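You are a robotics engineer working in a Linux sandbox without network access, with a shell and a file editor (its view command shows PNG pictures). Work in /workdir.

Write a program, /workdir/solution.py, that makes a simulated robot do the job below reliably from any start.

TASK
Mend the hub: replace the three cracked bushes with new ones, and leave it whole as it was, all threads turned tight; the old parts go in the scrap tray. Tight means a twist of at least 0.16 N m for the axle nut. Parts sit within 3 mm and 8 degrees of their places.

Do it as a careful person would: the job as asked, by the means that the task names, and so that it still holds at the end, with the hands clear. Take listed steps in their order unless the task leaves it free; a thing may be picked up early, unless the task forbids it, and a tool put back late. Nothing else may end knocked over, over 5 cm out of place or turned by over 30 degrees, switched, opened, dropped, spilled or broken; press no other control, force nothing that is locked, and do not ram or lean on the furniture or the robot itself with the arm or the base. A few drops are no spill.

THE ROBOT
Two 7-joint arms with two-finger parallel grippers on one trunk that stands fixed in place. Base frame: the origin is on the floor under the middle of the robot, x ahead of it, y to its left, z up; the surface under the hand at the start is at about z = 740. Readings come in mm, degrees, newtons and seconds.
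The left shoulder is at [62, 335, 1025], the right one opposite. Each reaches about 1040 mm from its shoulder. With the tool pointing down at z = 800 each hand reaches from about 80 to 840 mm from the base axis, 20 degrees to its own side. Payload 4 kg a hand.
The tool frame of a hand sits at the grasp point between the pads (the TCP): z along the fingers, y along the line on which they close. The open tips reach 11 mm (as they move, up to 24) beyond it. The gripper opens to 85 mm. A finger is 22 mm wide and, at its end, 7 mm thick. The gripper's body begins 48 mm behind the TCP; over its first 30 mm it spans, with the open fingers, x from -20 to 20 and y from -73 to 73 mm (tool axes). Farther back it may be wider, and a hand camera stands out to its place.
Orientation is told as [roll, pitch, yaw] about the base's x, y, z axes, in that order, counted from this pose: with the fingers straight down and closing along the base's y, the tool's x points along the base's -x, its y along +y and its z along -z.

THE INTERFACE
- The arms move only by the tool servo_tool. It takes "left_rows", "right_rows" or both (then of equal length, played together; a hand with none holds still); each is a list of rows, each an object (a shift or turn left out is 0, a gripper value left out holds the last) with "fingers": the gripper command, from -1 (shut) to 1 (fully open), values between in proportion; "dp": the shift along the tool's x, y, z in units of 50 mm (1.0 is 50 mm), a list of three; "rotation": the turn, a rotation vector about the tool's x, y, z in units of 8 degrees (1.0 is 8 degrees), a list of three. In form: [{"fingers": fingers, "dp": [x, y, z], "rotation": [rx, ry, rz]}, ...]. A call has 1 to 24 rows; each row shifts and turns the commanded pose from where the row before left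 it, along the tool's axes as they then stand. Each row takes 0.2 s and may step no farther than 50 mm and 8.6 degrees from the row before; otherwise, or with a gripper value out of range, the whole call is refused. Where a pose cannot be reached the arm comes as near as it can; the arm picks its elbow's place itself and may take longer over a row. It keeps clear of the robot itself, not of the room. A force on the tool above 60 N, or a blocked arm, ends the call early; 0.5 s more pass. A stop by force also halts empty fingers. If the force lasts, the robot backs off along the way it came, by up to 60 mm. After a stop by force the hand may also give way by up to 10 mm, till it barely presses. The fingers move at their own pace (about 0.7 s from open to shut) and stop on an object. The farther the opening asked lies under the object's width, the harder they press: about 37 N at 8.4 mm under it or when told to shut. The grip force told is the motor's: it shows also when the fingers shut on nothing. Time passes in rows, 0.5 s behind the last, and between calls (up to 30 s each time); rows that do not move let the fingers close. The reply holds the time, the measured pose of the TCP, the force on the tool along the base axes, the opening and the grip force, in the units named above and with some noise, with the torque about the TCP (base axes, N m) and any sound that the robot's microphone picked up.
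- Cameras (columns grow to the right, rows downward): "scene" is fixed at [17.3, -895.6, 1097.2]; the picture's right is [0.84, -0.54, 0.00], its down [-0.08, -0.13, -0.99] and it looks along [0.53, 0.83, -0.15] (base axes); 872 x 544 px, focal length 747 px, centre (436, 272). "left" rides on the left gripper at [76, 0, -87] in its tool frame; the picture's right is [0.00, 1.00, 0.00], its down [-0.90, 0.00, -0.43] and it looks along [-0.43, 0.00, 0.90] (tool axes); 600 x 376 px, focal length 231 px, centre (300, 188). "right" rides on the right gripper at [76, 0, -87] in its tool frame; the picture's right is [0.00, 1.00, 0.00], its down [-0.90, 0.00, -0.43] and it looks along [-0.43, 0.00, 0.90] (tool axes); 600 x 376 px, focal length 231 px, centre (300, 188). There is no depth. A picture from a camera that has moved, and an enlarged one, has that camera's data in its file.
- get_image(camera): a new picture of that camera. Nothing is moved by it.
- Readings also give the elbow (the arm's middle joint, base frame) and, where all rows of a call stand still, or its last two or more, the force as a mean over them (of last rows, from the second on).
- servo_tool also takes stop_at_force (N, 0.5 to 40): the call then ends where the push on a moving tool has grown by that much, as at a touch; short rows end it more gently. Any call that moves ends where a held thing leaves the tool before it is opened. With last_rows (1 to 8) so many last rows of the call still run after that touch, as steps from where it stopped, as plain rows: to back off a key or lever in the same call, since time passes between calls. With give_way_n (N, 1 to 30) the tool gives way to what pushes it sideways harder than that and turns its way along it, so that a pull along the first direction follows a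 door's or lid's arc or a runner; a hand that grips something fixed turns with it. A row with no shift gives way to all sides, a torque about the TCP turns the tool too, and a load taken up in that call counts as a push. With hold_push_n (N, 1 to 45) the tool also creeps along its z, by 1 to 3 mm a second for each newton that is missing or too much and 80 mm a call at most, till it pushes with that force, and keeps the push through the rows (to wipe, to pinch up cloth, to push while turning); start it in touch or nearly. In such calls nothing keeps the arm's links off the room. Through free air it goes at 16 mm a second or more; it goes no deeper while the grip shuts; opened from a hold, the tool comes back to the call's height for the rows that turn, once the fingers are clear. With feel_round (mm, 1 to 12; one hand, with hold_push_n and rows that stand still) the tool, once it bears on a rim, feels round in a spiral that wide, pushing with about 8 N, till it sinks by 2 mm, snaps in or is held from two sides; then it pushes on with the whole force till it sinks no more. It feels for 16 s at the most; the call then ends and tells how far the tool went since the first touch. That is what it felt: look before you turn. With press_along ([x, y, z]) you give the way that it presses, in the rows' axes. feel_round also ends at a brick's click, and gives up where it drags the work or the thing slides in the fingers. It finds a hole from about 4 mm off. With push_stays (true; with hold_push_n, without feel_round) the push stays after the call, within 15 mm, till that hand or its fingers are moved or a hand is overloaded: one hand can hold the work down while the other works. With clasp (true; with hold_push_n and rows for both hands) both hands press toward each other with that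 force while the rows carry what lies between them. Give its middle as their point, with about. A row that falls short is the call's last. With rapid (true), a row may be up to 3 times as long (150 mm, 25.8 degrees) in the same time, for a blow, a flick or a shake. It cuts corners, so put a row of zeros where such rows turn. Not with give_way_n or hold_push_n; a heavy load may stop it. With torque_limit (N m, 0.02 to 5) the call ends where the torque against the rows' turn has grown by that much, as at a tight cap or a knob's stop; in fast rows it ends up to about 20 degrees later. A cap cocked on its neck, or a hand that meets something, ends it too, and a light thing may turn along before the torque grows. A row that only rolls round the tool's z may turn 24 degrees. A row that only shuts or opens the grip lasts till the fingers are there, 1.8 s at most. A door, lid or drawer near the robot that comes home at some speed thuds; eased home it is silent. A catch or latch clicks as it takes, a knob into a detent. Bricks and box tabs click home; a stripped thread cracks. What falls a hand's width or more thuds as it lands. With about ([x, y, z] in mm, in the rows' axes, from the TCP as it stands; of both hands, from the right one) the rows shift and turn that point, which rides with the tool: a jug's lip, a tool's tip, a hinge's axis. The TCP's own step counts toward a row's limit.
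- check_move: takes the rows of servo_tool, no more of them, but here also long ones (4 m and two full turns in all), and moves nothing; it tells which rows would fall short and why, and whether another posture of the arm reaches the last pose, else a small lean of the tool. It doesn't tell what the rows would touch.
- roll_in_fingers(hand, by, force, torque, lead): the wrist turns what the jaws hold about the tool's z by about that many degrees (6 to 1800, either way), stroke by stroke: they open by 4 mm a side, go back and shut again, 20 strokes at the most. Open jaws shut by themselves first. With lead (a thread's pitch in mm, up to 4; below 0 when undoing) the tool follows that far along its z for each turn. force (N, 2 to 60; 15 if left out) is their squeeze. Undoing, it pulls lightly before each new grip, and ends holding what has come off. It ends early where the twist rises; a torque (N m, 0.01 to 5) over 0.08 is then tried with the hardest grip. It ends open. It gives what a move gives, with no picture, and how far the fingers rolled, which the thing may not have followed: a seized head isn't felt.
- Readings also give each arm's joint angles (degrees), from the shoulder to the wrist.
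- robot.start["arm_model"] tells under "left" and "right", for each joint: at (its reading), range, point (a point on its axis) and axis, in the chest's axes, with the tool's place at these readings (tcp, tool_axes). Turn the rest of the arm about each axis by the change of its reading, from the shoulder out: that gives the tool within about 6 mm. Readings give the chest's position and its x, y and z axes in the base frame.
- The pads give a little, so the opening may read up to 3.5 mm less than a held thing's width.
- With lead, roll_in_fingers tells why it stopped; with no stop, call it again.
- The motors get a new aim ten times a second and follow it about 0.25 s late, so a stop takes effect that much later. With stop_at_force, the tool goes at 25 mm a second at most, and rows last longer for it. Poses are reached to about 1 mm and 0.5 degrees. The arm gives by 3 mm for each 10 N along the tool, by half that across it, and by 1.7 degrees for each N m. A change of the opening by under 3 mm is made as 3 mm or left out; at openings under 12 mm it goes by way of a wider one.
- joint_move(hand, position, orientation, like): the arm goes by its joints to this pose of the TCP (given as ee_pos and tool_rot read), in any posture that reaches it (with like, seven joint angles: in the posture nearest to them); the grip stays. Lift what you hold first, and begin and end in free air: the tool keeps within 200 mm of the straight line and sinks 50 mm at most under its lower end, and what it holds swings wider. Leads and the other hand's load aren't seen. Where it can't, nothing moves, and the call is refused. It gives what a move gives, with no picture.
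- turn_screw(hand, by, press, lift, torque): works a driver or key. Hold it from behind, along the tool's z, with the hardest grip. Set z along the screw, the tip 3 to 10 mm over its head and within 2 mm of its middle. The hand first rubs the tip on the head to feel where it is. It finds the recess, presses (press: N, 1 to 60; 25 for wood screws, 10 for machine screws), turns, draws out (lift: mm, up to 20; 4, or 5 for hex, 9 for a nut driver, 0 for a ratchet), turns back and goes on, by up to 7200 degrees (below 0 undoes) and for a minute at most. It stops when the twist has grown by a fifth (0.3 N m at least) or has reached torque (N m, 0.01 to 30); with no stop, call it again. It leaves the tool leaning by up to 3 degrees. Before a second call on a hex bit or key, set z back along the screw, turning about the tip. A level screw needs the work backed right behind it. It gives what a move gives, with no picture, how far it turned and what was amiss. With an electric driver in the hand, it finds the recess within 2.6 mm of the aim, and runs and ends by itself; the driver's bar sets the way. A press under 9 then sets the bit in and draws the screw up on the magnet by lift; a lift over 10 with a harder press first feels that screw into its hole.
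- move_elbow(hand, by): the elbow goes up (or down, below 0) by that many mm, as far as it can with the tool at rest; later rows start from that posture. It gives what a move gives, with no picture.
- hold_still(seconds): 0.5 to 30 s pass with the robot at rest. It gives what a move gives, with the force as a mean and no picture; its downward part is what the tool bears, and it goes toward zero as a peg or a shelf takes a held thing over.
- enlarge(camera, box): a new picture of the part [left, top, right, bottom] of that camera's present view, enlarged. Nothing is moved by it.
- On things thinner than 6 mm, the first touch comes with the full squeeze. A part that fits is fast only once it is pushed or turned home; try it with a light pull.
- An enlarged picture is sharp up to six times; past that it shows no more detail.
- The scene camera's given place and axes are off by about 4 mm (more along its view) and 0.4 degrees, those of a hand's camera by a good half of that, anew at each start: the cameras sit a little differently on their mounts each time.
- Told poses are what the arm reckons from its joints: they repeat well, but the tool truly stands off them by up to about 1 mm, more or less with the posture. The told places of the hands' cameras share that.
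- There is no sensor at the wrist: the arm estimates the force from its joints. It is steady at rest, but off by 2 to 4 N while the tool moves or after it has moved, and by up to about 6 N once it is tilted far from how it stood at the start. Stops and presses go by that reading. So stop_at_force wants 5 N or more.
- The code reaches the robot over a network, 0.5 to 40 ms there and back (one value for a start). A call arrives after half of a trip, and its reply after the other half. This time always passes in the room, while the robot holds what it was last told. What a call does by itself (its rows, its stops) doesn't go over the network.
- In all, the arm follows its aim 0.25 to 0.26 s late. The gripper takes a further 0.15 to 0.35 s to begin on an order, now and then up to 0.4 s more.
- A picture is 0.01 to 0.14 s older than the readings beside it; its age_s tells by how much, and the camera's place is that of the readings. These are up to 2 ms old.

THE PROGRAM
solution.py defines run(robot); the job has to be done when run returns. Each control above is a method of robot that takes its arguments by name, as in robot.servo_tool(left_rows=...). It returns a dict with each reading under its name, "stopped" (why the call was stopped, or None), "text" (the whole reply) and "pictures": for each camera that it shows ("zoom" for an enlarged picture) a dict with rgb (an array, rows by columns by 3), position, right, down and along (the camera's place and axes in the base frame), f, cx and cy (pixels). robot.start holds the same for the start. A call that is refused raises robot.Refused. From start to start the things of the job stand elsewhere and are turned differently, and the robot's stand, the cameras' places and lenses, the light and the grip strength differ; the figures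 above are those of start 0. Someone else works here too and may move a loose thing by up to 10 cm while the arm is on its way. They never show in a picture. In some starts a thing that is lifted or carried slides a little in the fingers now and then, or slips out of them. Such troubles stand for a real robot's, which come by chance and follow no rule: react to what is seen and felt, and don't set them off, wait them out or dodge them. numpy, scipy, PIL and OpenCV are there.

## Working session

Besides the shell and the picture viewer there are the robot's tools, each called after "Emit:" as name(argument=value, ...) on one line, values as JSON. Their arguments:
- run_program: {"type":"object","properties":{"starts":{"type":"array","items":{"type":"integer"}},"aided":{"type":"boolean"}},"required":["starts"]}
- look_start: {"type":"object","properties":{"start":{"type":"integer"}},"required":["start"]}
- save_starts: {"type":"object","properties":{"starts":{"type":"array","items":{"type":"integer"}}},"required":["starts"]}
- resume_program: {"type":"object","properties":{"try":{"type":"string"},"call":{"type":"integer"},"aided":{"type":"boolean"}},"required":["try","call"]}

Start 0 reads:
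t: 0.0
left_ee_pos: [453.7, 70.5, 1093.4]
left_tool_rot: [-0.1, -0.1, -0.1]
left_force: [0.0, 0.0, 0.0]
left_ft_torque: [0.0, 0.0, 0.0]
left_width: 85.0
left_finger_force: 0.2
left_joint angles: [22.5, 23.0, -17.3, 69.9, 6.7, 87.9, 141.3]
left_elbow: [211.9, 273.0, 1412.9]
right_ee_pos: [357.0, -290.2, 1148.9]
right_tool_rot: [0.0, 0.0, -0.1]
right_force: [0.0, 0.0, 0.0]
right_ft_torque: [0.0, 0.0, 0.0]
right_width: 85.0
right_finger_force: 0.0
right_joint angles: [114.4, -31.3, 63.4, 91.0, 28.5, 102.6, 132.0]
right_elbow: [155.7, -520.9, 1387.0]
chest position: [0.0, 0.0, 1024.8]
chest axes: [[1.0, -0.0004, 0.0], [0.0004, 1.0, 0.0], [0.0, 0.0, 1.0]]
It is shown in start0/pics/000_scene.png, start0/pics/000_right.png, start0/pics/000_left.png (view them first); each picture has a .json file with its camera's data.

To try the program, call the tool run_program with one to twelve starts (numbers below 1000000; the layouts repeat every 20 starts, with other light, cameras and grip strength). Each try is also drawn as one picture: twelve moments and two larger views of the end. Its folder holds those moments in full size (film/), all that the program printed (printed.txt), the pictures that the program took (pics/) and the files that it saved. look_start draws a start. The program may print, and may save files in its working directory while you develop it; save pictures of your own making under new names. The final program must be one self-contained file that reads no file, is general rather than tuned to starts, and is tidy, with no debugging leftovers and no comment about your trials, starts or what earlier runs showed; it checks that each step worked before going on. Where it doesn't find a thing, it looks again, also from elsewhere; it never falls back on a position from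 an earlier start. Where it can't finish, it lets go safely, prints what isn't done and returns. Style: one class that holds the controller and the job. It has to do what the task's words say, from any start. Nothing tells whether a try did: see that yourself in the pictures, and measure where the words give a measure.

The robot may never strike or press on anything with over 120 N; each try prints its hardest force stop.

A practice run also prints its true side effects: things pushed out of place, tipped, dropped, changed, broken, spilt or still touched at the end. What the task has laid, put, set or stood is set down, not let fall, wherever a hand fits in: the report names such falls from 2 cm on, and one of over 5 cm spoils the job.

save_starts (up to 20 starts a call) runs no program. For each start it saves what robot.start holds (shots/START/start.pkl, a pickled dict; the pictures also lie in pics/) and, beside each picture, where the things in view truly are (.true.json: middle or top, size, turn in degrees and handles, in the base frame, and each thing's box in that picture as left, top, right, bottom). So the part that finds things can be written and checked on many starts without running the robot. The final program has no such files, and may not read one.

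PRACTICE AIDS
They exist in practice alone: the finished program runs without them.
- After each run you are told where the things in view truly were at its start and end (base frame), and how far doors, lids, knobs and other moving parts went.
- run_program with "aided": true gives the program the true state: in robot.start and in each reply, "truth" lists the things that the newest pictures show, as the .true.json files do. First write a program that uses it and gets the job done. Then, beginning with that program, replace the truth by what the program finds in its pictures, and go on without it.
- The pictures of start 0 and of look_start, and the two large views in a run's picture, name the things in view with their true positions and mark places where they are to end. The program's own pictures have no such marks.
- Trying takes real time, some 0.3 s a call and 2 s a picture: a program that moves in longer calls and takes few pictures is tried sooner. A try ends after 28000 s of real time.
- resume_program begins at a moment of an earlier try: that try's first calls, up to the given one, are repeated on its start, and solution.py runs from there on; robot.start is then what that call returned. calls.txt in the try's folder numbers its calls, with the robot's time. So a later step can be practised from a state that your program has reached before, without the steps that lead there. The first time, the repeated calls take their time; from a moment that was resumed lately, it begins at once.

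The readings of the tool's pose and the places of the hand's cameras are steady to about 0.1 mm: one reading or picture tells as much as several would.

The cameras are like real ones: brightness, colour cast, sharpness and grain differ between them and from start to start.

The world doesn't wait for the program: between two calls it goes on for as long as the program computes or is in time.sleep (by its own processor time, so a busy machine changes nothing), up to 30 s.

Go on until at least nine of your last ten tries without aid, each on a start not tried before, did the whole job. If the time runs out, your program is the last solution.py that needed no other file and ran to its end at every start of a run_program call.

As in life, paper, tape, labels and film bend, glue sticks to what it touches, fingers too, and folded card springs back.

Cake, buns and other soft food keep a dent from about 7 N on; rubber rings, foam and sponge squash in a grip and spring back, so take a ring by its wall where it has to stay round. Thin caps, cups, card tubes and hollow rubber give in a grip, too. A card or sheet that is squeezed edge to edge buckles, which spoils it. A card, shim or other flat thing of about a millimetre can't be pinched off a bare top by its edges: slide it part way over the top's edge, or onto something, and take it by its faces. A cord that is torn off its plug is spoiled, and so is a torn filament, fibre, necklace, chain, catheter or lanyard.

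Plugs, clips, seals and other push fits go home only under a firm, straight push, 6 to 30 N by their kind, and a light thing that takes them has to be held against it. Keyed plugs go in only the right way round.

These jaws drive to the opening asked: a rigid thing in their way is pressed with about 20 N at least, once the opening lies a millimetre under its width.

```bash
cd /workdir; ls -laR . | head -50; cat start0/pics/*.json; nproc; free -g; python3 -c "import numpy, scipy, cv2, PIL; print(numpy.__version__, scipy.__version__, cv2.__version__, PIL.__version__)"; python3 --version
```

```text
.:
total 16
drwxr-xr-x  4 agent agent 4096 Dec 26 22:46 .
drwxr-xr-x 22 root  root  4096 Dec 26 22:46 ..
drwxr-xr-x  2 agent agent 4096 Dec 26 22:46 pics
drwxr-xr-x  3 agent agent 4096 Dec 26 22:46 start0

./pics:
total 8
drwxr-xr-x 2 agent agent 4096 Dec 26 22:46 .
drwxr-xr-x 4 agent agent 4096 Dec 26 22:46 ..

./start0:
total 12
drwxr-xr-x 3 agent agent 4096 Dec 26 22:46 .
drwxr-xr-x 4 agent agent 4096 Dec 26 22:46 ..
drwxr-xr-x 2 agent agent 4096 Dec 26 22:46 pics

./start0/pics:
total 1340
drwxr-xr-x 2 agent agent   4096 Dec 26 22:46 .
drwxr-xr-x 3 agent agent   4096 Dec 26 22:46 ..
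-rw-r--r-- 1 agent agent    193 Jan  1  1970 000_left.json
-rw-r--r-- 1 agent agent 341792 Jan  1  1970 000_left.png
-rw-r--r-- 1 agent agent    196 Jan  1  1970 000_right.json
-rw-r--r-- 1 agent agent 348812 Jan  1  1970 000_right.png
-rw-r--r-- 1 agent agent    195 Jan  1  1970 000_scene.json
-rw-r--r-- 1 agent agent 651665 Jan  1  1970 000_scene.png
{"position": [377.8, 71.3, 1180.1], "right": [0.0015, 1.0, -0.002], "down": [0.9017, -0.0005, 0.4325], "along": [0.4325, -0.0025, -0.9017], "f": 230.9, "cx": 300.0, "cy": 188.0, "age_s": 0.091}{"position": [280.6, -289.2, 1236.7], "right": [0.0012, 1.0, -0.0019], "down": [0.9025, -0.0002, 0.4308], "along": [0.4308, -0.0022, -0.9025], "f": 230.9, "cx": 300.0, "cy": 188.0, "age_s": 0.099}{"position": [17.3, -895.6, 1097.2], "right": [0.8445, -0.5355, 0.0], "down": [-0.082, -0.1293, -0.9882], "along": [0.5292, 0.8346, -0.1531], "f": 747.3, "cx": 436.0, "cy": 272.0, "age_s": 0.109}2
               total        used        free      shared  buff/cache   available
Mem:               3           0           3           0           0           3
Swap:              0           0           0
2.3.5 1.16.1 4.12.0 12.3.0
Python 3.13.15
```

View /workdir/start0/pics/000_scene.png

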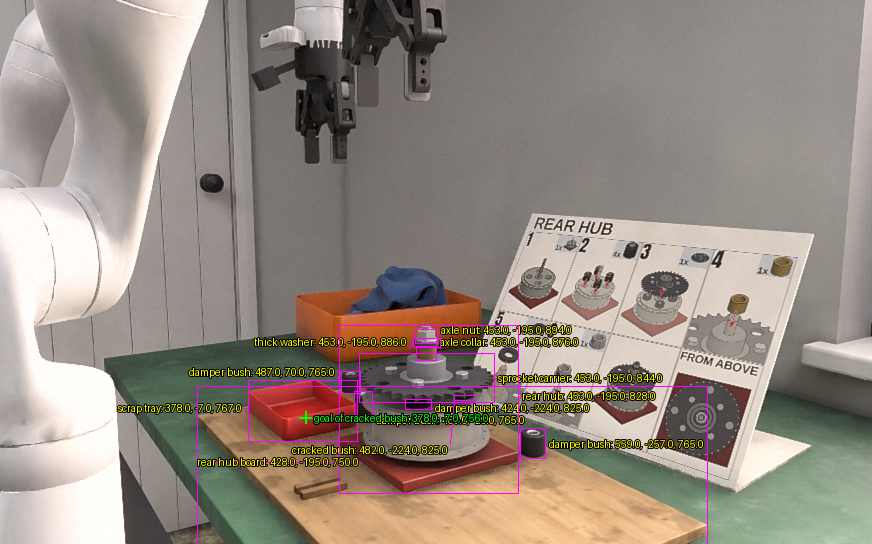

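View /workdir/start0/pics/000_right.png

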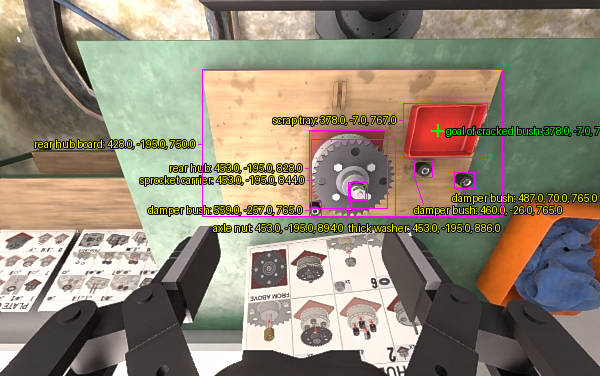

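View /workdir/start0/pics/000_left.png

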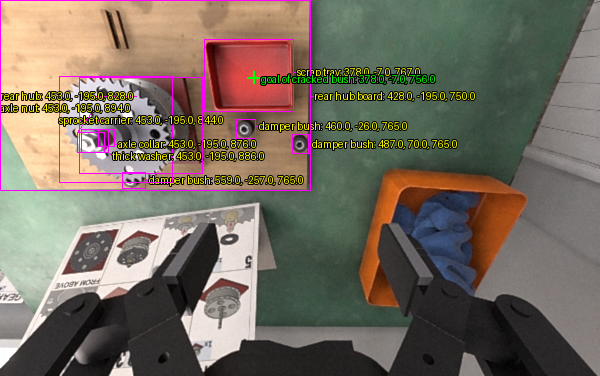

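Emit:
save_starts(starts=[0,1,2,3,4,5,6,7,8,9,10,11,12,13,14,15,16,17,18,19])

```text
shots/0: start.pkl, pics/000_scene.true.json, pics/000_right.true.json, pics/000_left.true.json
shots/1: start.pkl, pics/000_scene.true.json, pics/000_right.true.json, pics/000_left.true.json
shots/2: start.pkl, pics/000_scene.true.json, pics/000_right.true.json, pics/000_left.true.json
shots/3: start.pkl, pics/000_scene.true.json, pics/000_right.true.json, pics/000_left.true.json
shots/4: start.pkl, pics/000_scene.true.json, pics/000_right.true.json, pics/000_left.true.json
shots/5: start.pkl, pics/000_scene.true.json, pics/000_right.true.json, pics/000_left.true.json
shots/6: start.pkl, pics/000_scene.true.json, pics/000_right.true.json, pics/000_left.true.json
shots/7: start.pkl, pics/000_scene.true.json, pics/000_right.true.json, pics/000_left.true.json
shots/8: start.pkl, pics/000_scene.true.json, pics/000_right.true.json, pics/000_left.true.json
shots/9: start.pkl, pics/000_scene.true.json, pics/000_right.true.json, pics/000_left.true.json
shots/10: start.pkl, pics/000_scene.true.json, pics/000_right.true.json, pics/000_left.true.json
shots/11: start.pkl, pics/000_scene.true.json, pics/000_right.true.json, pics/000_left.true.json
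shots/12: start.pkl, pics/000_scene.true.json, pics/000_right.true.json, pics/000_left.true.json
shots/13: start.pkl, pics/000_scene.true.json, pics/000_right.true.json, pics/000_left.true.json
shots/14: start.pkl, pics/000_scene.true.json, pics/000_right.true.json, pics/000_left.true.json
shots/15: start.pkl, pics/000_scene.true.json, pics/000_right.true.json, pics/000_left.true.json
shots/16: start.pkl, pics/000_scene.true.json, pics/000_right.true.json, pics/000_left.true.json
shots/17: start.pkl, pics/000_scene.true.json, pics/000_right.true.json, pics/000_left.true.json
shots/18: start.pkl, pics/000_scene.true.json, pics/000_right.true.json, pics/000_left.true.json
shots/19: start.pkl, pics/000_scene.true.json, pics/000_right.true.json, pics/000_left.true.json
```

```bash
cd /workdir; ls shots/0 shots/0/pics; cat shots/0/pics/000_scene.true.json; echo; cat shots/0/pics/000_right.true.json; python3 -c "
import pickle
s=pickle.load(open('shots/0/start.pkl','rb'))
for k,v in s.items():
    if k!='pictures': print(k,':',v)
print({k:{a:(b if a!='rgb' else b.shape) for a,b in v.items()} for k,v in s['pictures'].items()})
"
```

```text
shots/0:
pics
start.pkl

shots/0/pics:
000_left.json
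000_left.png
000_left.true.json
000_right.json
000_right.png
000_right.true.json
000_scene.json
000_scene.png
000_scene.true.json
{"time_s": 0.0, "things": [{"name": "damper bush", "centre": [487.0, 70.0, 765.0], "size": [28.0, 28.0, 26.0], "yaw": -179.0, "tilt": 0, "foot_top_z": [752.0, 778.0], "box": [341, 371, 360, 393]}, {"name": "damper bush", "centre": [460.0, -26.0, 765.0], "size": [28.0, 28.0, 26.0], "yaw": -30.0, "tilt": 0, "foot_top_z": [752.0, 778.0], "box": [354, 391, 372, 416]}, {"name": "damper bush", "centre": [559.0, -257.0, 765.0], "size": [28.0, 28.0, 26.0], "yaw": -97.0, "tilt": 0, "foot_top_z": [752.0, 778.0], "box": [520, 428, 545, 458]}, {"name": "damper bush", "centre": [424.0, -224.0, 825.0], "size": [28.0, 28.0, 26.0], "yaw": -90.0, "tilt": 0, "foot_top_z": [812.0, 838.0], "box": [405, 399, 431, 409]}, {"name": "sprocket carrier", "centre": [453.0, -195.0, 844.0], "size": [148.0, 148.0, 48.0], "yaw": -90.0, "tilt": 0, "foot_top_z": [820.0, 868.0], "box": [359, 353, 494, 402]}, {"name": "axle collar", "centre": [453.0, -195.0, 876.0], "size": [22.0, 22.0, 16.0], "yaw": -90.0, "tilt": 0, "foot_top_z": [868.0, 884.0], "box": [416, 346, 436, 360]}, {"name": "thick washer", "centre": [453.0, -195.0, 886.0], "size": [30.0, 30.0, 4.0], "yaw": -90.0, "tilt": 0, "foot_top_z": [884.0, 888.0], "box": [413, 338, 440, 347]}, {"name": "axle nut", "centre": [453.0, -195.0, 894.0], "size": [24.0, 24.0, 12.0], "yaw": -90.0, "tilt": 0, "foot_top_z": [888.0, 899.0], "box": [415, 329, 437, 343]}, {"name": "cracked bush", "centre": [482.0, -224.0, 825.0], "size": [28.0, 28.0, 26.0], "yaw": -90.0, "tilt": 0, "foot_top_z": [812.0, 838.0], "box": [454, 395, 474, 400]}, {"name": "scrap", "top": [378.0, -7.0, 756.0], "size": [124.0, 94.0], "yaw": -89.0}, {"name": "scrap tray",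 "centre": [378.0, -7.0, 767.0], "size": [130.0, 100.0, 30.0], "yaw": -89.0, "tilt": 0, "foot_top_z": [752.0, 782.0], "box": [248, 380, 357, 441]}, {"name": "rear hub", "centre": [453.0, -195.0, 828.0], "size": [150.0, 150.0, 152.0], "yaw": -90.0, "tilt": 0, "foot_top_z": [752.0, 904.0], "box": [339, 325, 518, 493]}, {"name": "rear hub board", "centre": [428.0, -195.0, 750.0], "size": [560.0, 320.0, 20.0], "yaw": -90.0, "tilt": 0, "foot_top_z": [740.0, 760.0], "box": [197, 386, 707, 544]}]}
{"time_s": 0.0, "things": [{"name": "damper bush", "centre": [487.0, 70.0, 765.0], "size": [28.0, 28.0, 26.0], "yaw": -179.0, "tilt": 0, "foot_top_z": [752.0, 778.0], "box": [454, 172, 474, 188]}, {"name": "damper bush", "centre": [460.0, -26.0, 765.0], "size": [28.0, 28.0, 26.0], "yaw": -30.0, "tilt": 0, "foot_top_z": [752.0, 778.0], "box": [414, 161, 432, 177]}, {"name": "damper bush", "centre": [559.0, -257.0, 765.0], "size": [28.0, 28.0, 26.0], "yaw": -97.0, "tilt": 0, "foot_top_z": [752.0, 778.0], "box": [309, 201, 321, 216]}, {"name": "damper bush", "centre": [424.0, -224.0, 825.0], "size": [28.0, 28.0, 26.0], "yaw": -90.0, "tilt": 0, "foot_top_z": [812.0, 838.0]}, {"name": "sprocket carrier", "centre": [453.0, -195.0, 844.0], "size": [148.0, 148.0, 48.0], "yaw": -90.0, "tilt": 0, "foot_top_z": [820.0, 868.0], "box": [311, 139, 395, 217]}, {"name": "axle collar", "centre": [453.0, -195.0, 876.0], "size": [22.0, 22.0, 16.0], "yaw": -90.0, "tilt": 0, "foot_top_z": [868.0, 884.0]}, {"name": "thick washer", "centre": [453.0, -195.0, 886.0], "size": [30.0, 30.0, 4.0], "yaw": -90.0, "tilt": 0, "foot_top_z": [884.0, 888.0], "box": [348, 182, 367, 199]}, {"name": "axle nut", "centre": [453.0, -195.0, 894.0], "size": [24.0, 24.0, 12.0], "yaw": -90.0, "tilt": 0, "foot_top_z": [888.0, 899.0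], "box": [350, 185, 365, 200]}, {"name": "cracked bush", "centre": [482.0, -224.0, 825.0], "size": [28.0, 28.0, 26.0], "yaw": -90.0, "tilt": 0, "foot_top_z": [812.0, 838.0]}, {"name": "scrap", "top": [378.0, -7.0, 756.0], "size": [124.0, 94.0], "yaw": -89.0}, {"name": "scrap tray", "centre": [378.0, -7.0, 767.0], "size": [130.0, 100.0, 30.0], "yaw": -89.0, "tilt": 0, "foot_top_z": [752.0, 782.0], "box": [403, 103, 487, 157]}, {"name": "rear hub", "centre": [453.0, -195.0, 828.0], "size": [150.0, 150.0, 152.0], "yaw": -90.0, "tilt": 0, "foot_top_z": [752.0, 904.0], "box": [309, 130, 387, 208]}, {"name": "rear hub board", "centre": [428.0, -195.0, 750.0], "size": [560.0, 320.0, 20.0], "yaw": -90.0, "tilt": 0, "foot_top_z": [740.0, 760.0], "box": [202, 69, 502, 216]}]}stopped : None
text : t: 0.0
left_ee_pos: [453.7, 70.5, 1093.4]
left_tool_rot: [-0.1, -0.1, -0.1]
left_force: [0.0, 0.0, 0.0]
left_ft_torque: [0.0, 0.0, 0.0]
left_width: 85.0
left_finger_force: 0.2
left_joint angles: [22.5, 23.0, -17.3, 69.9, 6.7, 87.9, 141.3]
left_elbow: [211.9, 273.0, 1412.9]
right_ee_pos: [357.0, -290.2, 1148.9]
right_tool_rot: [0.0, 0.0, -0.1]
right_force: [0.0, 0.0, 0.0]
right_ft_torque: [0.0, 0.0, 0.0]
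right_width: 85.0
right_finger_force: 0.0
right_joint angles: [114.4, -31.3, 63.4, 91.0, 28.5, 102.6, 132.0]
right_elbow: [155.7, -520.9, 1387.0]
chest position: [0.0, 0.0, 1024.8]
chest axes: [[1.0, -0.0004, 0.0], [0.0004, 1.0, 0.0], [0.0, 0.0, 1.0]]
t : 0.0
left_ee_pos : [453.7, 70.5, 1093.4]
left_tool_rot : [-0.1, -0.1, -0.1]
left_force : [0.0, 0.0, 0.0]
left_ft_torque : [0.0, 0.0, 0.0]
left_width : 85.0
left_finger_force : 0.2
left_joint angles : [22.5, 23.0, -17.3, 69.9, 6.7, 87.9, 141.3]
left_elbow : [211.9, 273.0, 1412.9]
right_ee_pos : [357.0, -290.2, 1148.9]
right_tool_rot : [0.0, 0.0, -0.1]
right_force : [0.0, 0.0, 0.0]
right_ft_torque : [0.0, 0.0, 0.0]
right_width : 85.0
right_finger_force : 0.0
right_joint angles : [114.4, -31.3, 63.4, 91.0, 28.5, 102.6, 132.0]
right_elbow : [155.7, -520.9, 1387.0]
chest position : [0.0, 0.0, 1024.8]
chest axes : [[1.0, -0.0004, 0.0], [0.0004, 1.0, 0.0], [0.0, 0.0, 1.0]]
arm_model : {'left': {'at': [22.52, 22.99, -17.3, 69.92, 6.68, 87.95, 141.3], 'range': [[-175.0, 175.0], [-126.0, 126.0], [-175.0, 175.0], [2.0, 145.0], [-175.0, 175.0], [-117.0, 117.0], [-175.0, 175.0]], 'point': [[60.0, 330.0, -128.4], [62.1, 335.0, 0.0], [140.4, 309.4, 193.7], [212.3, 273.0, 388.1], [370.9, 137.6, 381.7], [453.3, 71.2, 378.1], [453.4, 70.9, 210.6]], 'axis': [[0.0, 0.0, -1.0], [0.383, 0.9237, 0.0], [0.3607, -0.1496, 0.9206], [0.6186, 0.7771, -0.1161], [0.7794, -0.6255, -0.0342], [0.6259, 0.7799, 0.0001], [0.0014, -0.0009, -1.0]], 'slides': [False, False, False, False, False, False, False], 'tcp': [453.6, 70.8, 68.6], 'tool_axes': [[-1.0, 0.0009, -0.0014], [0.0009, 1.0, -0.0009], [0.0014, -0.0009, -1.0]]}, 'right': {'at': [114.37, -31.34, 63.43, 90.99, 28.48, 102.63, 131.99], 'range': [[-175.0, 175.0], [-126.0, 126.0], [-175.0, 175.0], [2.0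, 145.0], [-175.0, 175.0], [-117.0, 117.0], [-175.0, 175.0]], 'point': [[60.0, -330.0, -128.4], [64.9, -327.8, 0.0], [115.9, -424.8, 179.7], [156.4, -521.3, 362.3], [288.0, -366.9, 410.7], [357.0, -290.0, 433.8], [356.8, -290.0, 266.3]], 'axis': [[0.0, 0.0, 1.0], [-0.9109, -0.4126, 0.0], [-0.2146, 0.4739, -0.8541], [-0.7226, 0.5112, 0.4652], [-0.6533, -0.7251, -0.2179], [-0.7429, 0.6694, -0.0002], [0.0004, 0.0008, 1.0]], 'slides': [False, False, False, False, False, False, False], 'tcp': [356.8, -290.1, 124.3], 'tool_axes': [[-1.0, 0.0005, 0.0004], [0.0005, 1.0, -0.0008], [-0.0004, -0.0008, -1.0]]}}
{'scene': {'position': array([  17.3, -895.6, 1097.2]), 'right': array([ 0.8445, -0.5355,  0.    ]), 'down': array([-0.082 , -0.1293, -0.9882]), 'along': array([ 0.5292,  0.8346, -0.1531]), 'f': 747.3, 'cx': 436.0, 'cy': 272.0, 'age_s': 0.109, 'rgb': (544, 872, 3)}, 'right': {'position': array([ 280.6, -289.2, 1236.7]), 'right': array([ 0.0012,  1.    , -0.0019]), 'down': array([ 9.025e-01, -2.000e-04,  4.308e-01]), 'along': array([ 0.4308, -0.0022, -0.9025]), 'f': 230.9, 'cx': 300.0, 'cy': 188.0, 'age_s': 0.099, 'rgb': (376, 600, 3)}, 'left': {'position': array([ 377.8,   71.3, 1180.1]), 'right': array([ 0.0015,  1.    , -0.002 ]), 'down': array([ 9.017e-01, -5.000e-04,  4.325e-01]), 'along': array([ 0.4325, -0.0025, -0.9017]), 'f': 230.9, 'cx': 300.0, 'cy': 188.0, 'age_s': 0.091, 'rgb': (376, 600, 3)}}
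```

```bash
cd /workdir; python3 -c "
import pickle,json
for i in range(20):
    s=pickle.load(open(f'shots/{i}/start.pkl','rb'))
    th={}
    for c in ['scene','right','left']:
        for t in json.load(open(f'shots/{i}/pics/000_{c}.true.json'))['things']:
            p=t.get('centre',t.get('top'))
            th[(t['name'],tuple(p))]=t
    print('==',i,'L',s['left_ee_pos'],s['left_tool_rot'],'R',s['right_ee_pos'],s['right_tool_rot'],'scene',s['pictures']['scene']['position'], s['pictures']['right']['f'], s['chest position'])
    out=[]
    for (n,p),t in sorted(th.items()):
        if n in('scrap',): continue
        out.append(f\"{n.replace('rear ','').replace(' bush','')} {[int(x) for x in p]} y{int(t['yaw'])}\"+(f\" s{[int(x) for x in t['size']]}\" if n not in ('damper bush','cracked bush') else ''))
    print('   ','; '.join(out))
"
```

```text
== 0 L [453.7, 70.5, 1093.4] [-0.1, -0.1, -0.1] R [357.0, -290.2, 1148.9] [0.0, 0.0, -0.1] scene [  17.3 -895.6 1097.2] 230.9 [0.0, 0.0, 1024.8]
    axle collar [453, -195, 876] y-90 s[22, 22, 16]; axle nut [453, -195, 894] y-90 s[24, 24, 12]; cracked [482, -224, 825] y-90; damper [424, -224, 825] y-90; damper [460, -26, 765] y-30; damper [487, 70, 765] y-179; damper [559, -257, 765] y-97; hub [453, -195, 828] y-90 s[150, 150, 152]; hub board [428, -195, 750] y-90 s[560, 320, 20]; scrap tray [378, -7, 767] y-89 s[130, 100, 30]; sprocket carrier [453, -195, 844] y-90 s[148, 148, 48]; thick washer [453, -195, 886] y-90 s[30, 30, 4]
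== 1 L [457.5, 45.7, 1165.1] [-0.1, 0.0, -0.1] R [374.4, -267.4, 1138.5] [0.0, 0.0, -0.1] scene [ 181.4  616.7 1427.5] 230.9 [-0.2, 0.1, 1024.7]
    axle collar [453, -145, 876] y-90 s[22, 22, 16]; axle nut [453, -145, 894] y-90 s[24, 24, 12]; damper [342, -101, 765] y66; damper [445, 131, 765] y138; damper [473, 73, 765] y53; hub [453, -145, 828] y-90 s[150, 150, 152]; hub board [428, -145, 750] y-90 s[560, 320, 20]; hub leaflet [710, -108, 873] y-91 s[420, 193, 265]; scrap tray [333, 50, 767] y-90 s[130, 100, 30]; sprocket carrier [453, -145, 844] y-90 s[148, 148, 48]; thick washer [453, -145, 886] y-90 s[30, 30, 4]
== 2 L [365.1, 91.2, 1163.5] [0.0, 0.0, -0.1] R [399.7, -226.6, 1109.9] [0.1, 0.0, 0.0] scene [ 202.6  737.7 1154.4] 230.9 [0.1, 0.2, 1024.6]
    axle collar [503, -145, 876] y-90 s[22, 22, 16]; axle nut [503, -145, 894] y-90 s[24, 24, 12]; cracked [474, -116, 825] y-90; cracked [532, -116, 825] y-90; damper [514, 161, 753] y132; damper [556, -24, 765] y-36; damper [571, 78, 765] y-46; hub [503, -145, 828] y-90 s[150, 150, 152]; hub board [478, -145, 750] y-90 s[560, 320, 20]; scrap tray [408, 5, 767] y-7 s[130, 100, 30]; sprocket carrier [503, -145, 844] y-90 s[148, 148, 48]; thick washer [503, -145, 886] y-90 s[30, 30, 4]
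== 3 L [366.7, 85.2, 1160.2] [-0.1, 0.0, 0.0] R [405.4, -216.2, 1143.1] [0.0, 0.0, 0.0] scene [ 387.6  788.8 1155.2] 230.9 [0.3, -0.0, 1024.8]
    axle collar [453, -95, 876] y-90 s[22, 22, 16]; axle nut [453, -95, 894] y-90 s[24, 24, 12]; cracked [424, -66, 825] y-90; cracked [482, -66, 825] y-90; damper [443, 26, 765] y-56; damper [456, 159, 765] y33; damper [557, -104, 765] y-9; hub [453, -95, 828] y-90 s[150, 150, 152]; hub board [428, -95, 750] y-90 s[560, 320, 20]; scrap tray [333, 100, 767] y-90 s[130, 100, 30]; sprocket carrier [453, -95, 844] y-90 s[148, 148, 48]; thick washer [453, -95, 886] y-90 s[30, 30, 4]
== 4 L [435.0, 148.1, 1116.9] [0.0, 0.0, -0.1] R [423.4, -178.2, 1144.4] [0.0, 0.0, -0.1] scene [ 344.  -797.1 1392.9] 230.9 [0.0, -0.1, 1024.9]
    axle collar [553, -95, 876] y-90 s[22, 22, 16]; axle nut [553, -95, 894] y-90 s[24, 24, 12]; damper [653, 112, 765] y45; damper [663, 58, 765] y45; damper [673, -124, 765] y-119; hub [553, -95, 828] y-90 s[150, 150, 152]; hub board [528, -95, 750] y-90 s[560, 320, 20]; scrap tray [433, 100, 767] y-90 s[130, 100, 30]; sprocket carrier [553, -95, 844] y-90 s[148, 148, 48]; thick washer [553, -95, 886] y-90 s[30, 30, 4]
== 5 L [411.5, 205.7, 1089.4] [0.0, -0.1, 0.0] R [353.2, -131.1, 1167.1] [0.0, 0.0, -0.1] scene [  76.9  675.4 1401.2] 230.9 [-0.0, 0.1, 1024.8]Traceback (most recent call last):
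  File "<string>", line 14, in <module>
    out.append(f"{n.replace('rear ','').replace(' bush','')} {[int(x) for x in p]} y{int(t['yaw'])}"+(f" s{[int(x) for x in t['size']]}" if n not in ('damper bush','cracked bush') else ''))
                                                                                         ~^^^^^^^
KeyError: 'yaw'
```

```bash
cd /workdir; mkdir -p v; python3 -c "
from PIL import Image
import pickle
W=Image.new('RGB',(436*4,272*5))
for i in range(20):
    s=pickle.load(open(f'shots/{i}/start.pkl','rb'))
    W.paste(Image.fromarray(s['pictures']['scene']['rgb']).resize((436,272),Image.LANCZOS),((i%4)*436,(i//4)*272))
W.save('v/scenes.png')
s=pickle.load(open(f'shots/0/start.pkl','rb'))
im=Image.fromarray(s['pictures']['scene']['rgb'])
im.crop((330,200,830,510)).resize((1500,930),Image.LANCZOS).save('v/s0.png')
"
```

```text
(no output)
```

View /workdir/v/scenes.png

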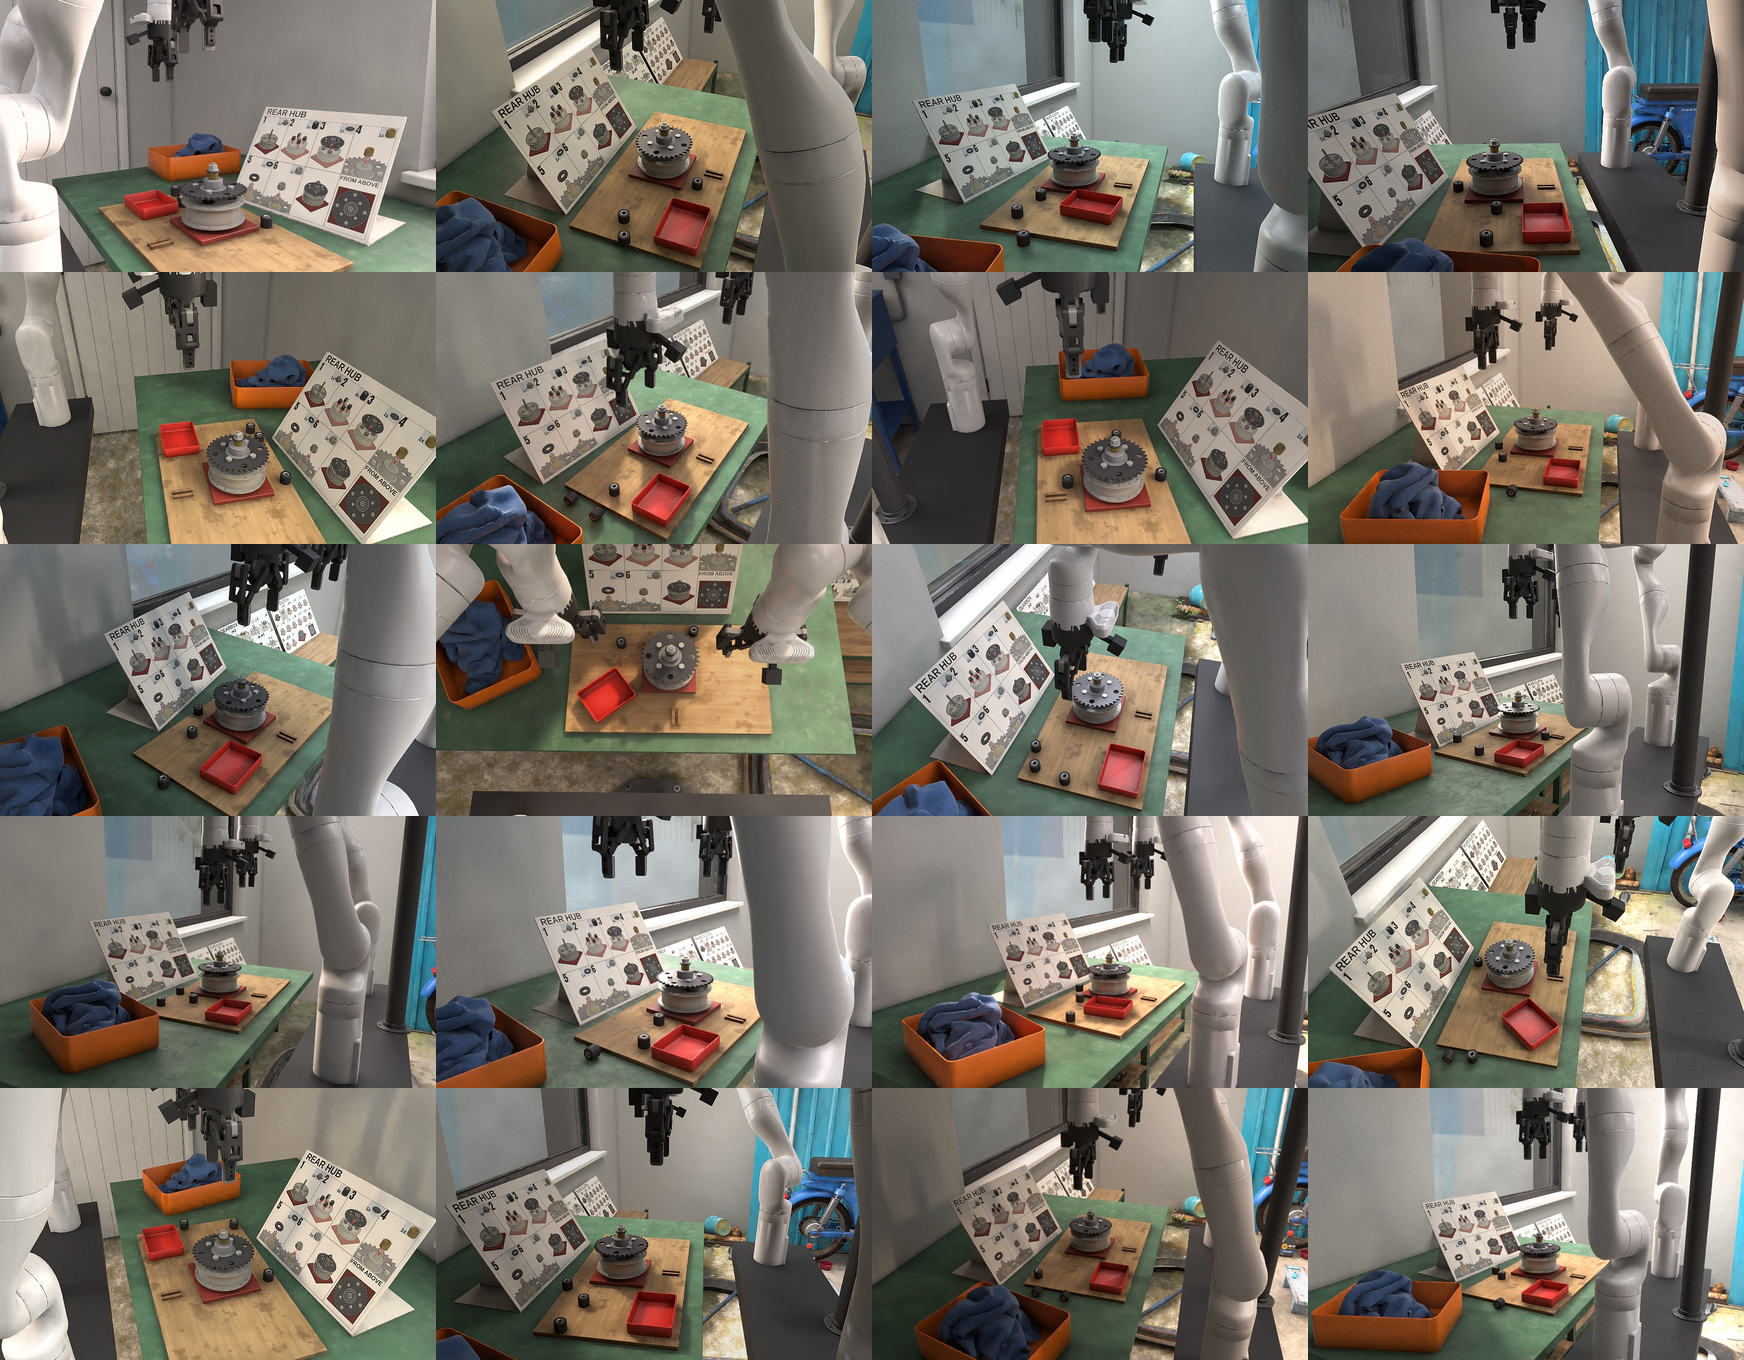

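View /workdir/v/s0.png

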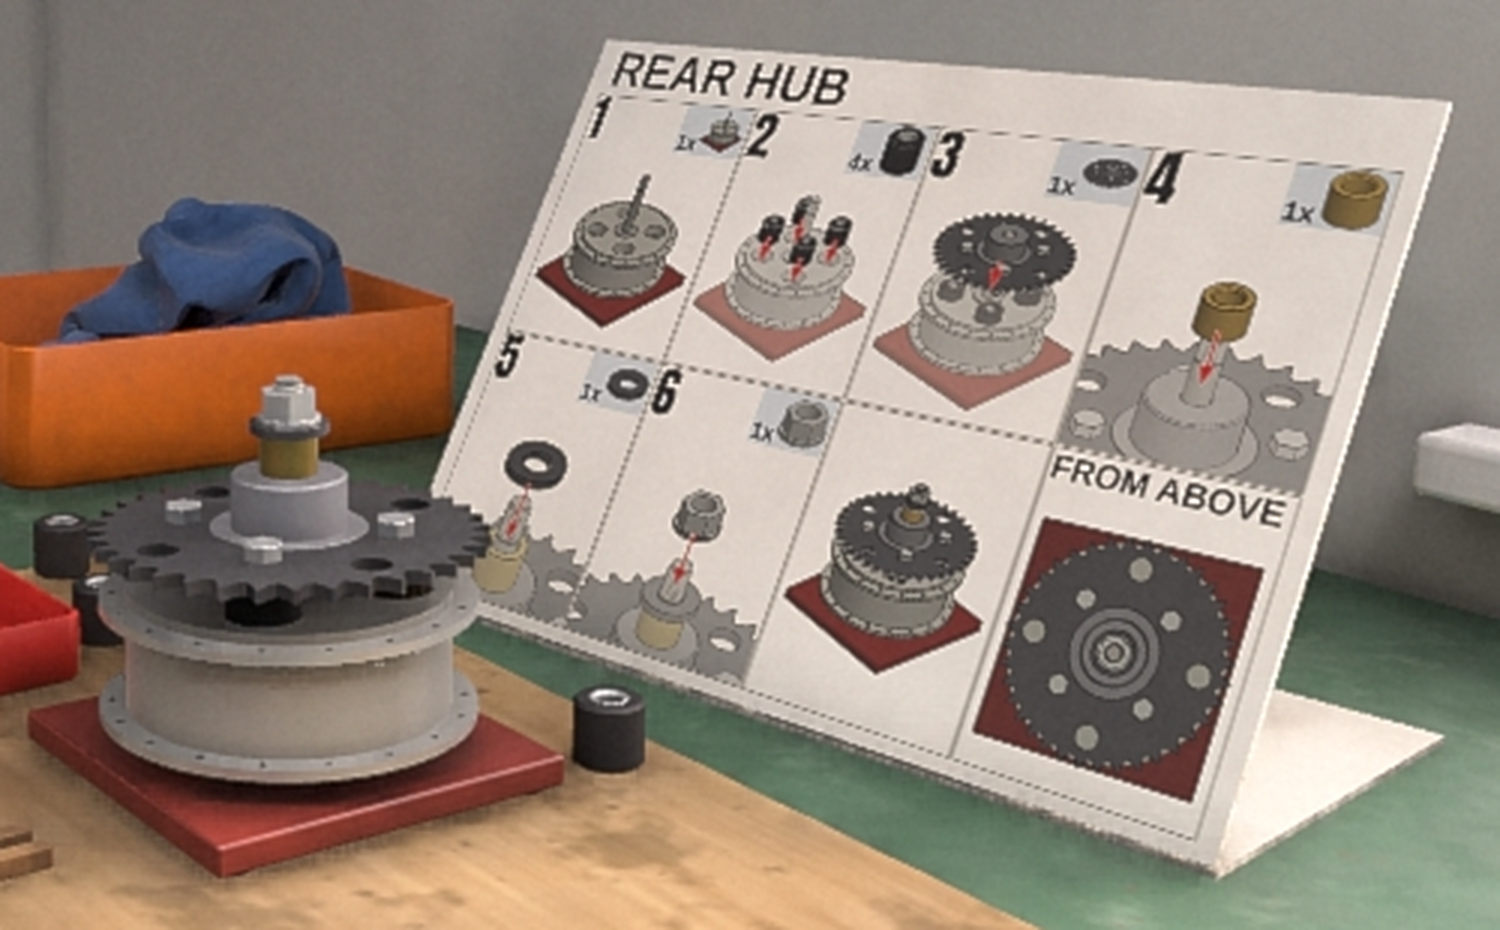

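```bash
cd /workdir; python3 -c "
import pickle,json
for i in range(20):
    s=pickle.load(open(f'shots/{i}/start.pkl','rb'))
    th={}
    for c in ['scene','right','left']:
        for t in json.load(open(f'shots/{i}/pics/000_{c}.true.json'))['things']:
            p=t.get('centre',t.get('top'))
            th[(t['name'],tuple(p))]=t
    print('==',i,'L',[int(x) for x in s['left_ee_pos']],'R',[int(x) for x in s['right_ee_pos']], s['pictures']['right']['f'],s['pictures']['left']['f'], s['arm_model']['right']['point'][1])
    out=[]
    for (n,p),t in sorted(th.items()):
        if n in('scrap','axle collar','axle nut','thick washer','sprocket carrier'): continue
        out.append(f\"{n.replace('rear ','').replace(' bush','')} {[int(x) for x in p]} y{t.get('yaw')}\"+(f\" TILT {t.get('tilt')} {({k:v for k,v in t.items() if k not in ('name','centre','box','size','tilt','yaw')})}\" if t.get('tilt') else ''))
    print('   ','; '.join(out))
"
```

```text
== 0 L [453, 70, 1093] R [357, -290, 1148] 230.9 230.9 [64.9, -327.8, 0.0]
    cracked [482, -224, 825] y-90.0; damper [424, -224, 825] y-90.0; damper [460, -26, 765] y-30.0; damper [487, 70, 765] y-179.0; damper [559, -257, 765] y-97.0; hub [453, -195, 828] y-90.0; hub board [428, -195, 750] y-90.0; scrap tray [378, -7, 767] y-89.0
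== 1 L [457, 45, 1165] R [374, -267, 1138] 230.9 230.9 [64.7, -327.3, 0.0]
    damper [342, -101, 765] y66.0; damper [445, 131, 765] y138.0; damper [473, 73, 765] y53.0; hub [453, -145, 828] y-90.0; hub board [428, -145, 750] y-90.0; hub leaflet [710, -108, 873] y-91.0; scrap tray [333, 50, 767] y-90.0
== 2 L [365, 91, 1163] R [399, -226, 1109] 230.9 230.9 [56.6, -334.1, 0.0]
    cracked [474, -116, 825] y-90.0; cracked [532, -116, 825] y-90.0; damper [514, 161, 753] y132.0; damper [556, -24, 765] y-36.0; damper [571, 78, 765] y-46.0; hub [503, -145, 828] y-90.0; hub board [478, -145, 750] y-90.0; scrap tray [408, 5, 767] y-7.0
== 3 L [366, 85, 1160] R [405, -216, 1143] 230.9 230.9 [57.2, -334.6, 0.0]
    cracked [424, -66, 825] y-90.0; cracked [482, -66, 825] y-90.0; damper [443, 26, 765] y-56.0; damper [456, 159, 765] y33.0; damper [557, -104, 765] y-9.0; hub [453, -95, 828] y-90.0; hub board [428, -95, 750] y-90.0; scrap tray [333, 100, 767] y-90.0
== 4 L [435, 148, 1116] R [423, -178, 1144] 230.9 230.9 [59.6, -335.4, 0.0]
    damper [653, 112, 765] y45.0; damper [663, 58, 765] y45.0; damper [673, -124, 765] y-119.0; hub [553, -95, 828] y-90.0; hub board [528, -95, 750] y-90.0; scrap tray [433, 100, 767] y-90.0
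== 5 L [411, 205, 1089] R [353, -131, 1167] 230.9 230.9 [62.7, -334.6, 0.0]
    blue work shirt [618, 470, 788] yNone; damper [497, 267, 754] y5.0 TILT 90 {'foot_top_z': [736.0, 772.0]}; damper [503, 188, 765] y94.0; damper [584, 263, 754] y1.0 TILT 90 {'foot_top_z': [738.0, 770.0]}; hub [503, -45, 828] y-90.0; hub board [478, -45, 750] y-90.0; scrap tray [383, 150, 767] y-90.0
== 6 L [452, 300, 1109] R [354, -125, 1169] 230.9 230.9 [62.7, -334.6, 0.0]
    blue work shirt [518, 543, 788] yNone; damper [343, 23, 765] y-99.0; damper [491, 189, 765] y125.0; damper [574, 20, 765] y16.0; orange washing basket [495, 535, 782] y-91.0; hub [453, 5, 828] y-90.0; hub board [428, 5, 750] y-90.0; scrap tray [333, 200, 767] y-90.0
== 7 L [541, 47, 1101] R [427, -335, 1097] 230.9 230.9 [64.6, -327.3, 0.0]
    blue work shirt [660, 297, 788] yNone; cracked [424, -166, 825] y-90.0; cracked [482, -166, 825] y-90.0; damper [461, 113, 754] y178.0 TILT 90 {'foot_top_z': [734.0, 774.0]}; damper [539, -70, 765] y-46.0; damper [579, -164, 765] y-158.0; orange washing basket [639, 284, 782] y-79.0; hub [453, -195, 828] y-90.0; hub board [428, -195, 750] y-90.0; hub leaflet [742, -137, 873] y-96.0; scrap tray [333, 0, 767] y-90.0
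== 8 L [352, 131, 1165] R [350, -137, 1165] 230.9 230.9 [62.7, -334.7, 0.0]
    cracked [474, -16, 825] y-90.0; damper [504, 256, 753] y178.0; damper [565, 89, 765] y120.0; damper [621, 0, 765] y147.0; hub [503, -45, 828] y-90.0; hub board [478, -45, 750] y-90.0; scrap tray [404, 127, 767] y-86.0
== 9 L [433, 154, 1128] R [419, -187, 1096] 230.9 230.9 [58.1, -335.0, 0.0]
    damper [572, 91, 765] y47.0; damper [602, 197, 765] y-168.0; damper [611, -116, 765] y119.0; hub [503, -45, 828] y-90.0; hub board [478, -45, 750] y-90.0; scrap tray [417, 125, 767] y127.0
== 10 L [443, 121, 1065] R [327, -185, 1194] 230.9 230.9 [63.4, -334.2, 0.0]
    damper [467, 163, 765] y-168.0; damper [553, 148, 765] y95.0; damper [575, 89, 765] y151.0; hub [453, -95, 828] y-90.0; hub board [428, -95, 750] y-90.0; hub leaflet [744, -21, 873] y-92.0; scrap tray [333, 100, 767] y-90.0
== 11 L [371, 57, 1167] R [376, -264, 1132] 230.9 230.9 [64.6, -327.3, 0.0]
    cracked [474, -116, 825] y-90.0; cracked [532, -116, 825] y-90.0; damper [390, -132, 765] y-5.0; damper [502, 87, 765] y-26.0; damper [630, 34, 765] y178.0; hub [503, -145, 828] y-90.0; hub board [478, -145, 750] y-90.0; scrap tray [383, 50, 767] y-90.0
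== 12 L [435, 147, 1086] R [440, -129, 1129] 230.9 230.9 [61.0, -335.3, 0.0]
    cracked [474, -16, 825] y-90.0; cracked [532, -16, 825] y-90.0; damper [534, 89, 765] y61.0; damper [611, 160, 765] y132.0; damper [616, 33, 765] y-46.0; hub [503, -45, 828] y-90.0; hub board [478, -45, 750] y-90.0; scrap tray [383, 150, 767] y-90.0
== 13 L [419, 188, 1135] R [420, -186, 1120] 230.9 230.9 [58.1, -335.0, 0.0]
    cracked [424, -66, 825] y-90.0; cracked [482, -66, 825] y-90.0; damper [423, 131, 765] y-112.0; damper [460, 18, 765] y-43.0; damper [497, 216, 754] y1.0 TILT 90 {'foot_top_z': [736.0, 772.0]}; hub [453, -95, 828] y-90.0; hub board [428, -95, 750] y-90.0; hub leaflet [722, -85, 873] y-91.0; scrap tray [333, 100, 767] y-90.0
== 14 L [438, 139, 1109] R [433, -153, 1123] 230.9 230.9 [59.9, -335.4, 0.0]
    cracked [474, -16, 825] y-90.0; cracked [532, -16, 825] y-90.0; damper [487, 219, 765] y-112.0; damper [553, 67, 765] y88.0; damper [615, -26, 765] y-111.0; hub [503, -45, 828] y-90.0; hub board [478, -45, 750] y-90.0; scrap tray [426, 101, 767] y8.0
== 15 L [439, 136, 1128] R [340, -159, 1170] 230.9 230.9 [61.7, -335.1, 0.0]
    damper [633, 152, 753] y74.0; damper [692, 162, 754] y0.0 TILT 90 {'foot_top_z': [736.0, 772.0]}; damper [721, -178, 765] y-160.0; scrap tray [507, 32, 767] y-38.0
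== 16 L [435, 147, 1098] R [398, -230, 1133] 230.9 230.9 [56.4, -334.0, 0.0]
    blue work shirt [523, 428, 788] yNone; damper [416, 174, 765] y171.0; damper [564, -132, 765] y178.0; damper [565, 128, 765] y-28.0; orange washing basket [503, 416, 782] y-79.0; hub [453, -95, 828] y-90.0; hub board [428, -95, 750] y-90.0; scrap tray [333, 100, 767] y-90.0
== 17 L [366, 84, 1136] R [439, -320, 1095] 230.9 230.9 [55.8, -333.4, 0.0]
    cracked [474, -116, 825] y-90.0; damper [560, 23, 765] y178.0; damper [578, 122, 765] y-144.0; damper [629, -43, 765] y-158.0; hub [503, -145, 828] y-90.0; hub board [478, -145, 750] y-90.0; scrap tray [383, 50, 767] y-90.0
== 18 L [435, 146, 1111] R [382, -256, 1192] 230.9 230.9 [64.3, -326.8, 0.0]
    blue work shirt [609, 397, 788] yNone; cracked [474, -116, 825] y-90.0; damper [490, 164, 754] y179.0 TILT 90 {'foot_top_z': [738.0, 770.0]}; damper [580, 165, 754] y179.0 TILT 90 {'foot_top_z': [734.0, 774.0]}; damper [607, 91, 765] y-14.0; hub [503, -145, 828] y-90.0; scrap tray [383, 50, 767] y-90.0
== 19 L [357, 116, 1172] R [327, -185, 1188] 230.9 230.9 [62.4, -334.8, 0.0]
    cracked [424, -66, 825] y-90.0; cracked [482, -66, 825] y-90.0; damper [431, 204, 754] y-2.0 TILT 90 {'foot_top_z': [734.0, 774.0]}; damper [537, 23, 765] y145.0; damper [584, -12, 765] y180.0; hub [453, -95, 828] y-90.0; scrap tray [333, 100, 767] y-90.0
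```

```bash
cd /workdir; python3 -c "
from PIL import Image
import pickle
W=Image.new('RGB',(600*3,376*4))
k=0
for i in [5,7,15,18,19,13]:
    s=pickle.load(open(f'shots/{i}/start.pkl','rb'))
    for c in ['left','right']:
        W.paste(Image.fromarray(s['pictures'][c]['rgb']),((k%3)*600,(k//3)*376)); k+=1
W.save('v/hands.png')
"; cat shots/15/pics/000_left.true.json | head -c 1500; echo; grep -o '{"name": "[a-z ]*"' -h shots/*/pics/*.true.json | sort | uniq -c
```

```text
{"time_s": 0.0, "things": [{"name": "damper bush", "centre": [692.0, 162.0, 754.0], "size": [28.0, 28.0, 26.0], "yaw": 0.0, "tilt": 90, "foot_top_z": [736.0, 772.0], "box": [306, 224, 317, 236]}, {"name": "damper bush", "centre": [721.0, -178.0, 765.0], "size": [28.0, 28.0, 26.0], "yaw": -160.0, "tilt": 0, "foot_top_z": [752.0, 778.0]}, {"name": "damper bush", "centre": [633.0, 152.0, 753.0], "size": [28.0, 28.0, 26.0], "yaw": 74.0, "tilt": 0, "foot_top_z": [740.0, 766.0], "box": [301, 201, 313, 217]}, {"name": "sprocket carrier", "centre": [603.0, -145.0, 844.0], "size": [148.0, 148.0, 48.0], "yaw": -90.0, "tilt": 0, "foot_top_z": [820.0, 868.0], "box": [106, 182, 192, 253]}, {"name": "axle collar", "centre": [603.0, -145.0, 876.0], "size": [22.0, 22.0, 16.0], "yaw": -90.0, "tilt": 0, "foot_top_z": [868.0, 884.0], "box": [136, 222, 149, 232]}, {"name": "thick washer", "centre": [603.0, -145.0, 886.0], "size": [30.0, 30.0, 4.0], "yaw": -90.0, "tilt": 0, "foot_top_z": [884.0, 888.0], "box": [126, 225, 146, 241]}, {"name": "axle nut", "centre": [603.0, -145.0, 894.0], "size": [24.0, 24.0, 12.0], "yaw": -90.0, "tilt": 0, "foot_top_z": [888.0, 899.0], "box": [124, 228, 143, 243]}, {"name": "scrap", "top": [507.0, 32.0, 756.0], "size": [124.0, 94.0], "yaw": -38.0}, {"name": "scrap tray", "centre": [507.0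, 32.0, 767.0], "size": [130.0, 100.0, 30.0], "yaw": -38.0, "tilt": 0, "foot_top_z": [752.0, 782.0], "box": [209, 116, 286, 196]}]}
     60 {"name": "axle collar"
     60 {"name": "axle nut"
     15 {"name": "blue work shirt"
     60 {"name": "cracked bush"
    183 {"name": "damper bush"
      9 {"name": "orange washing basket"
     51 {"name": "rear hub board"
     12 {"name": "rear hub leaflet"
     57 {"name": "rear hub"
     60 {"name": "scrap tray"
     60 {"name": "scrap"
     60 {"name": "sprocket carrier"
     60 {"name": "thick washer"
```

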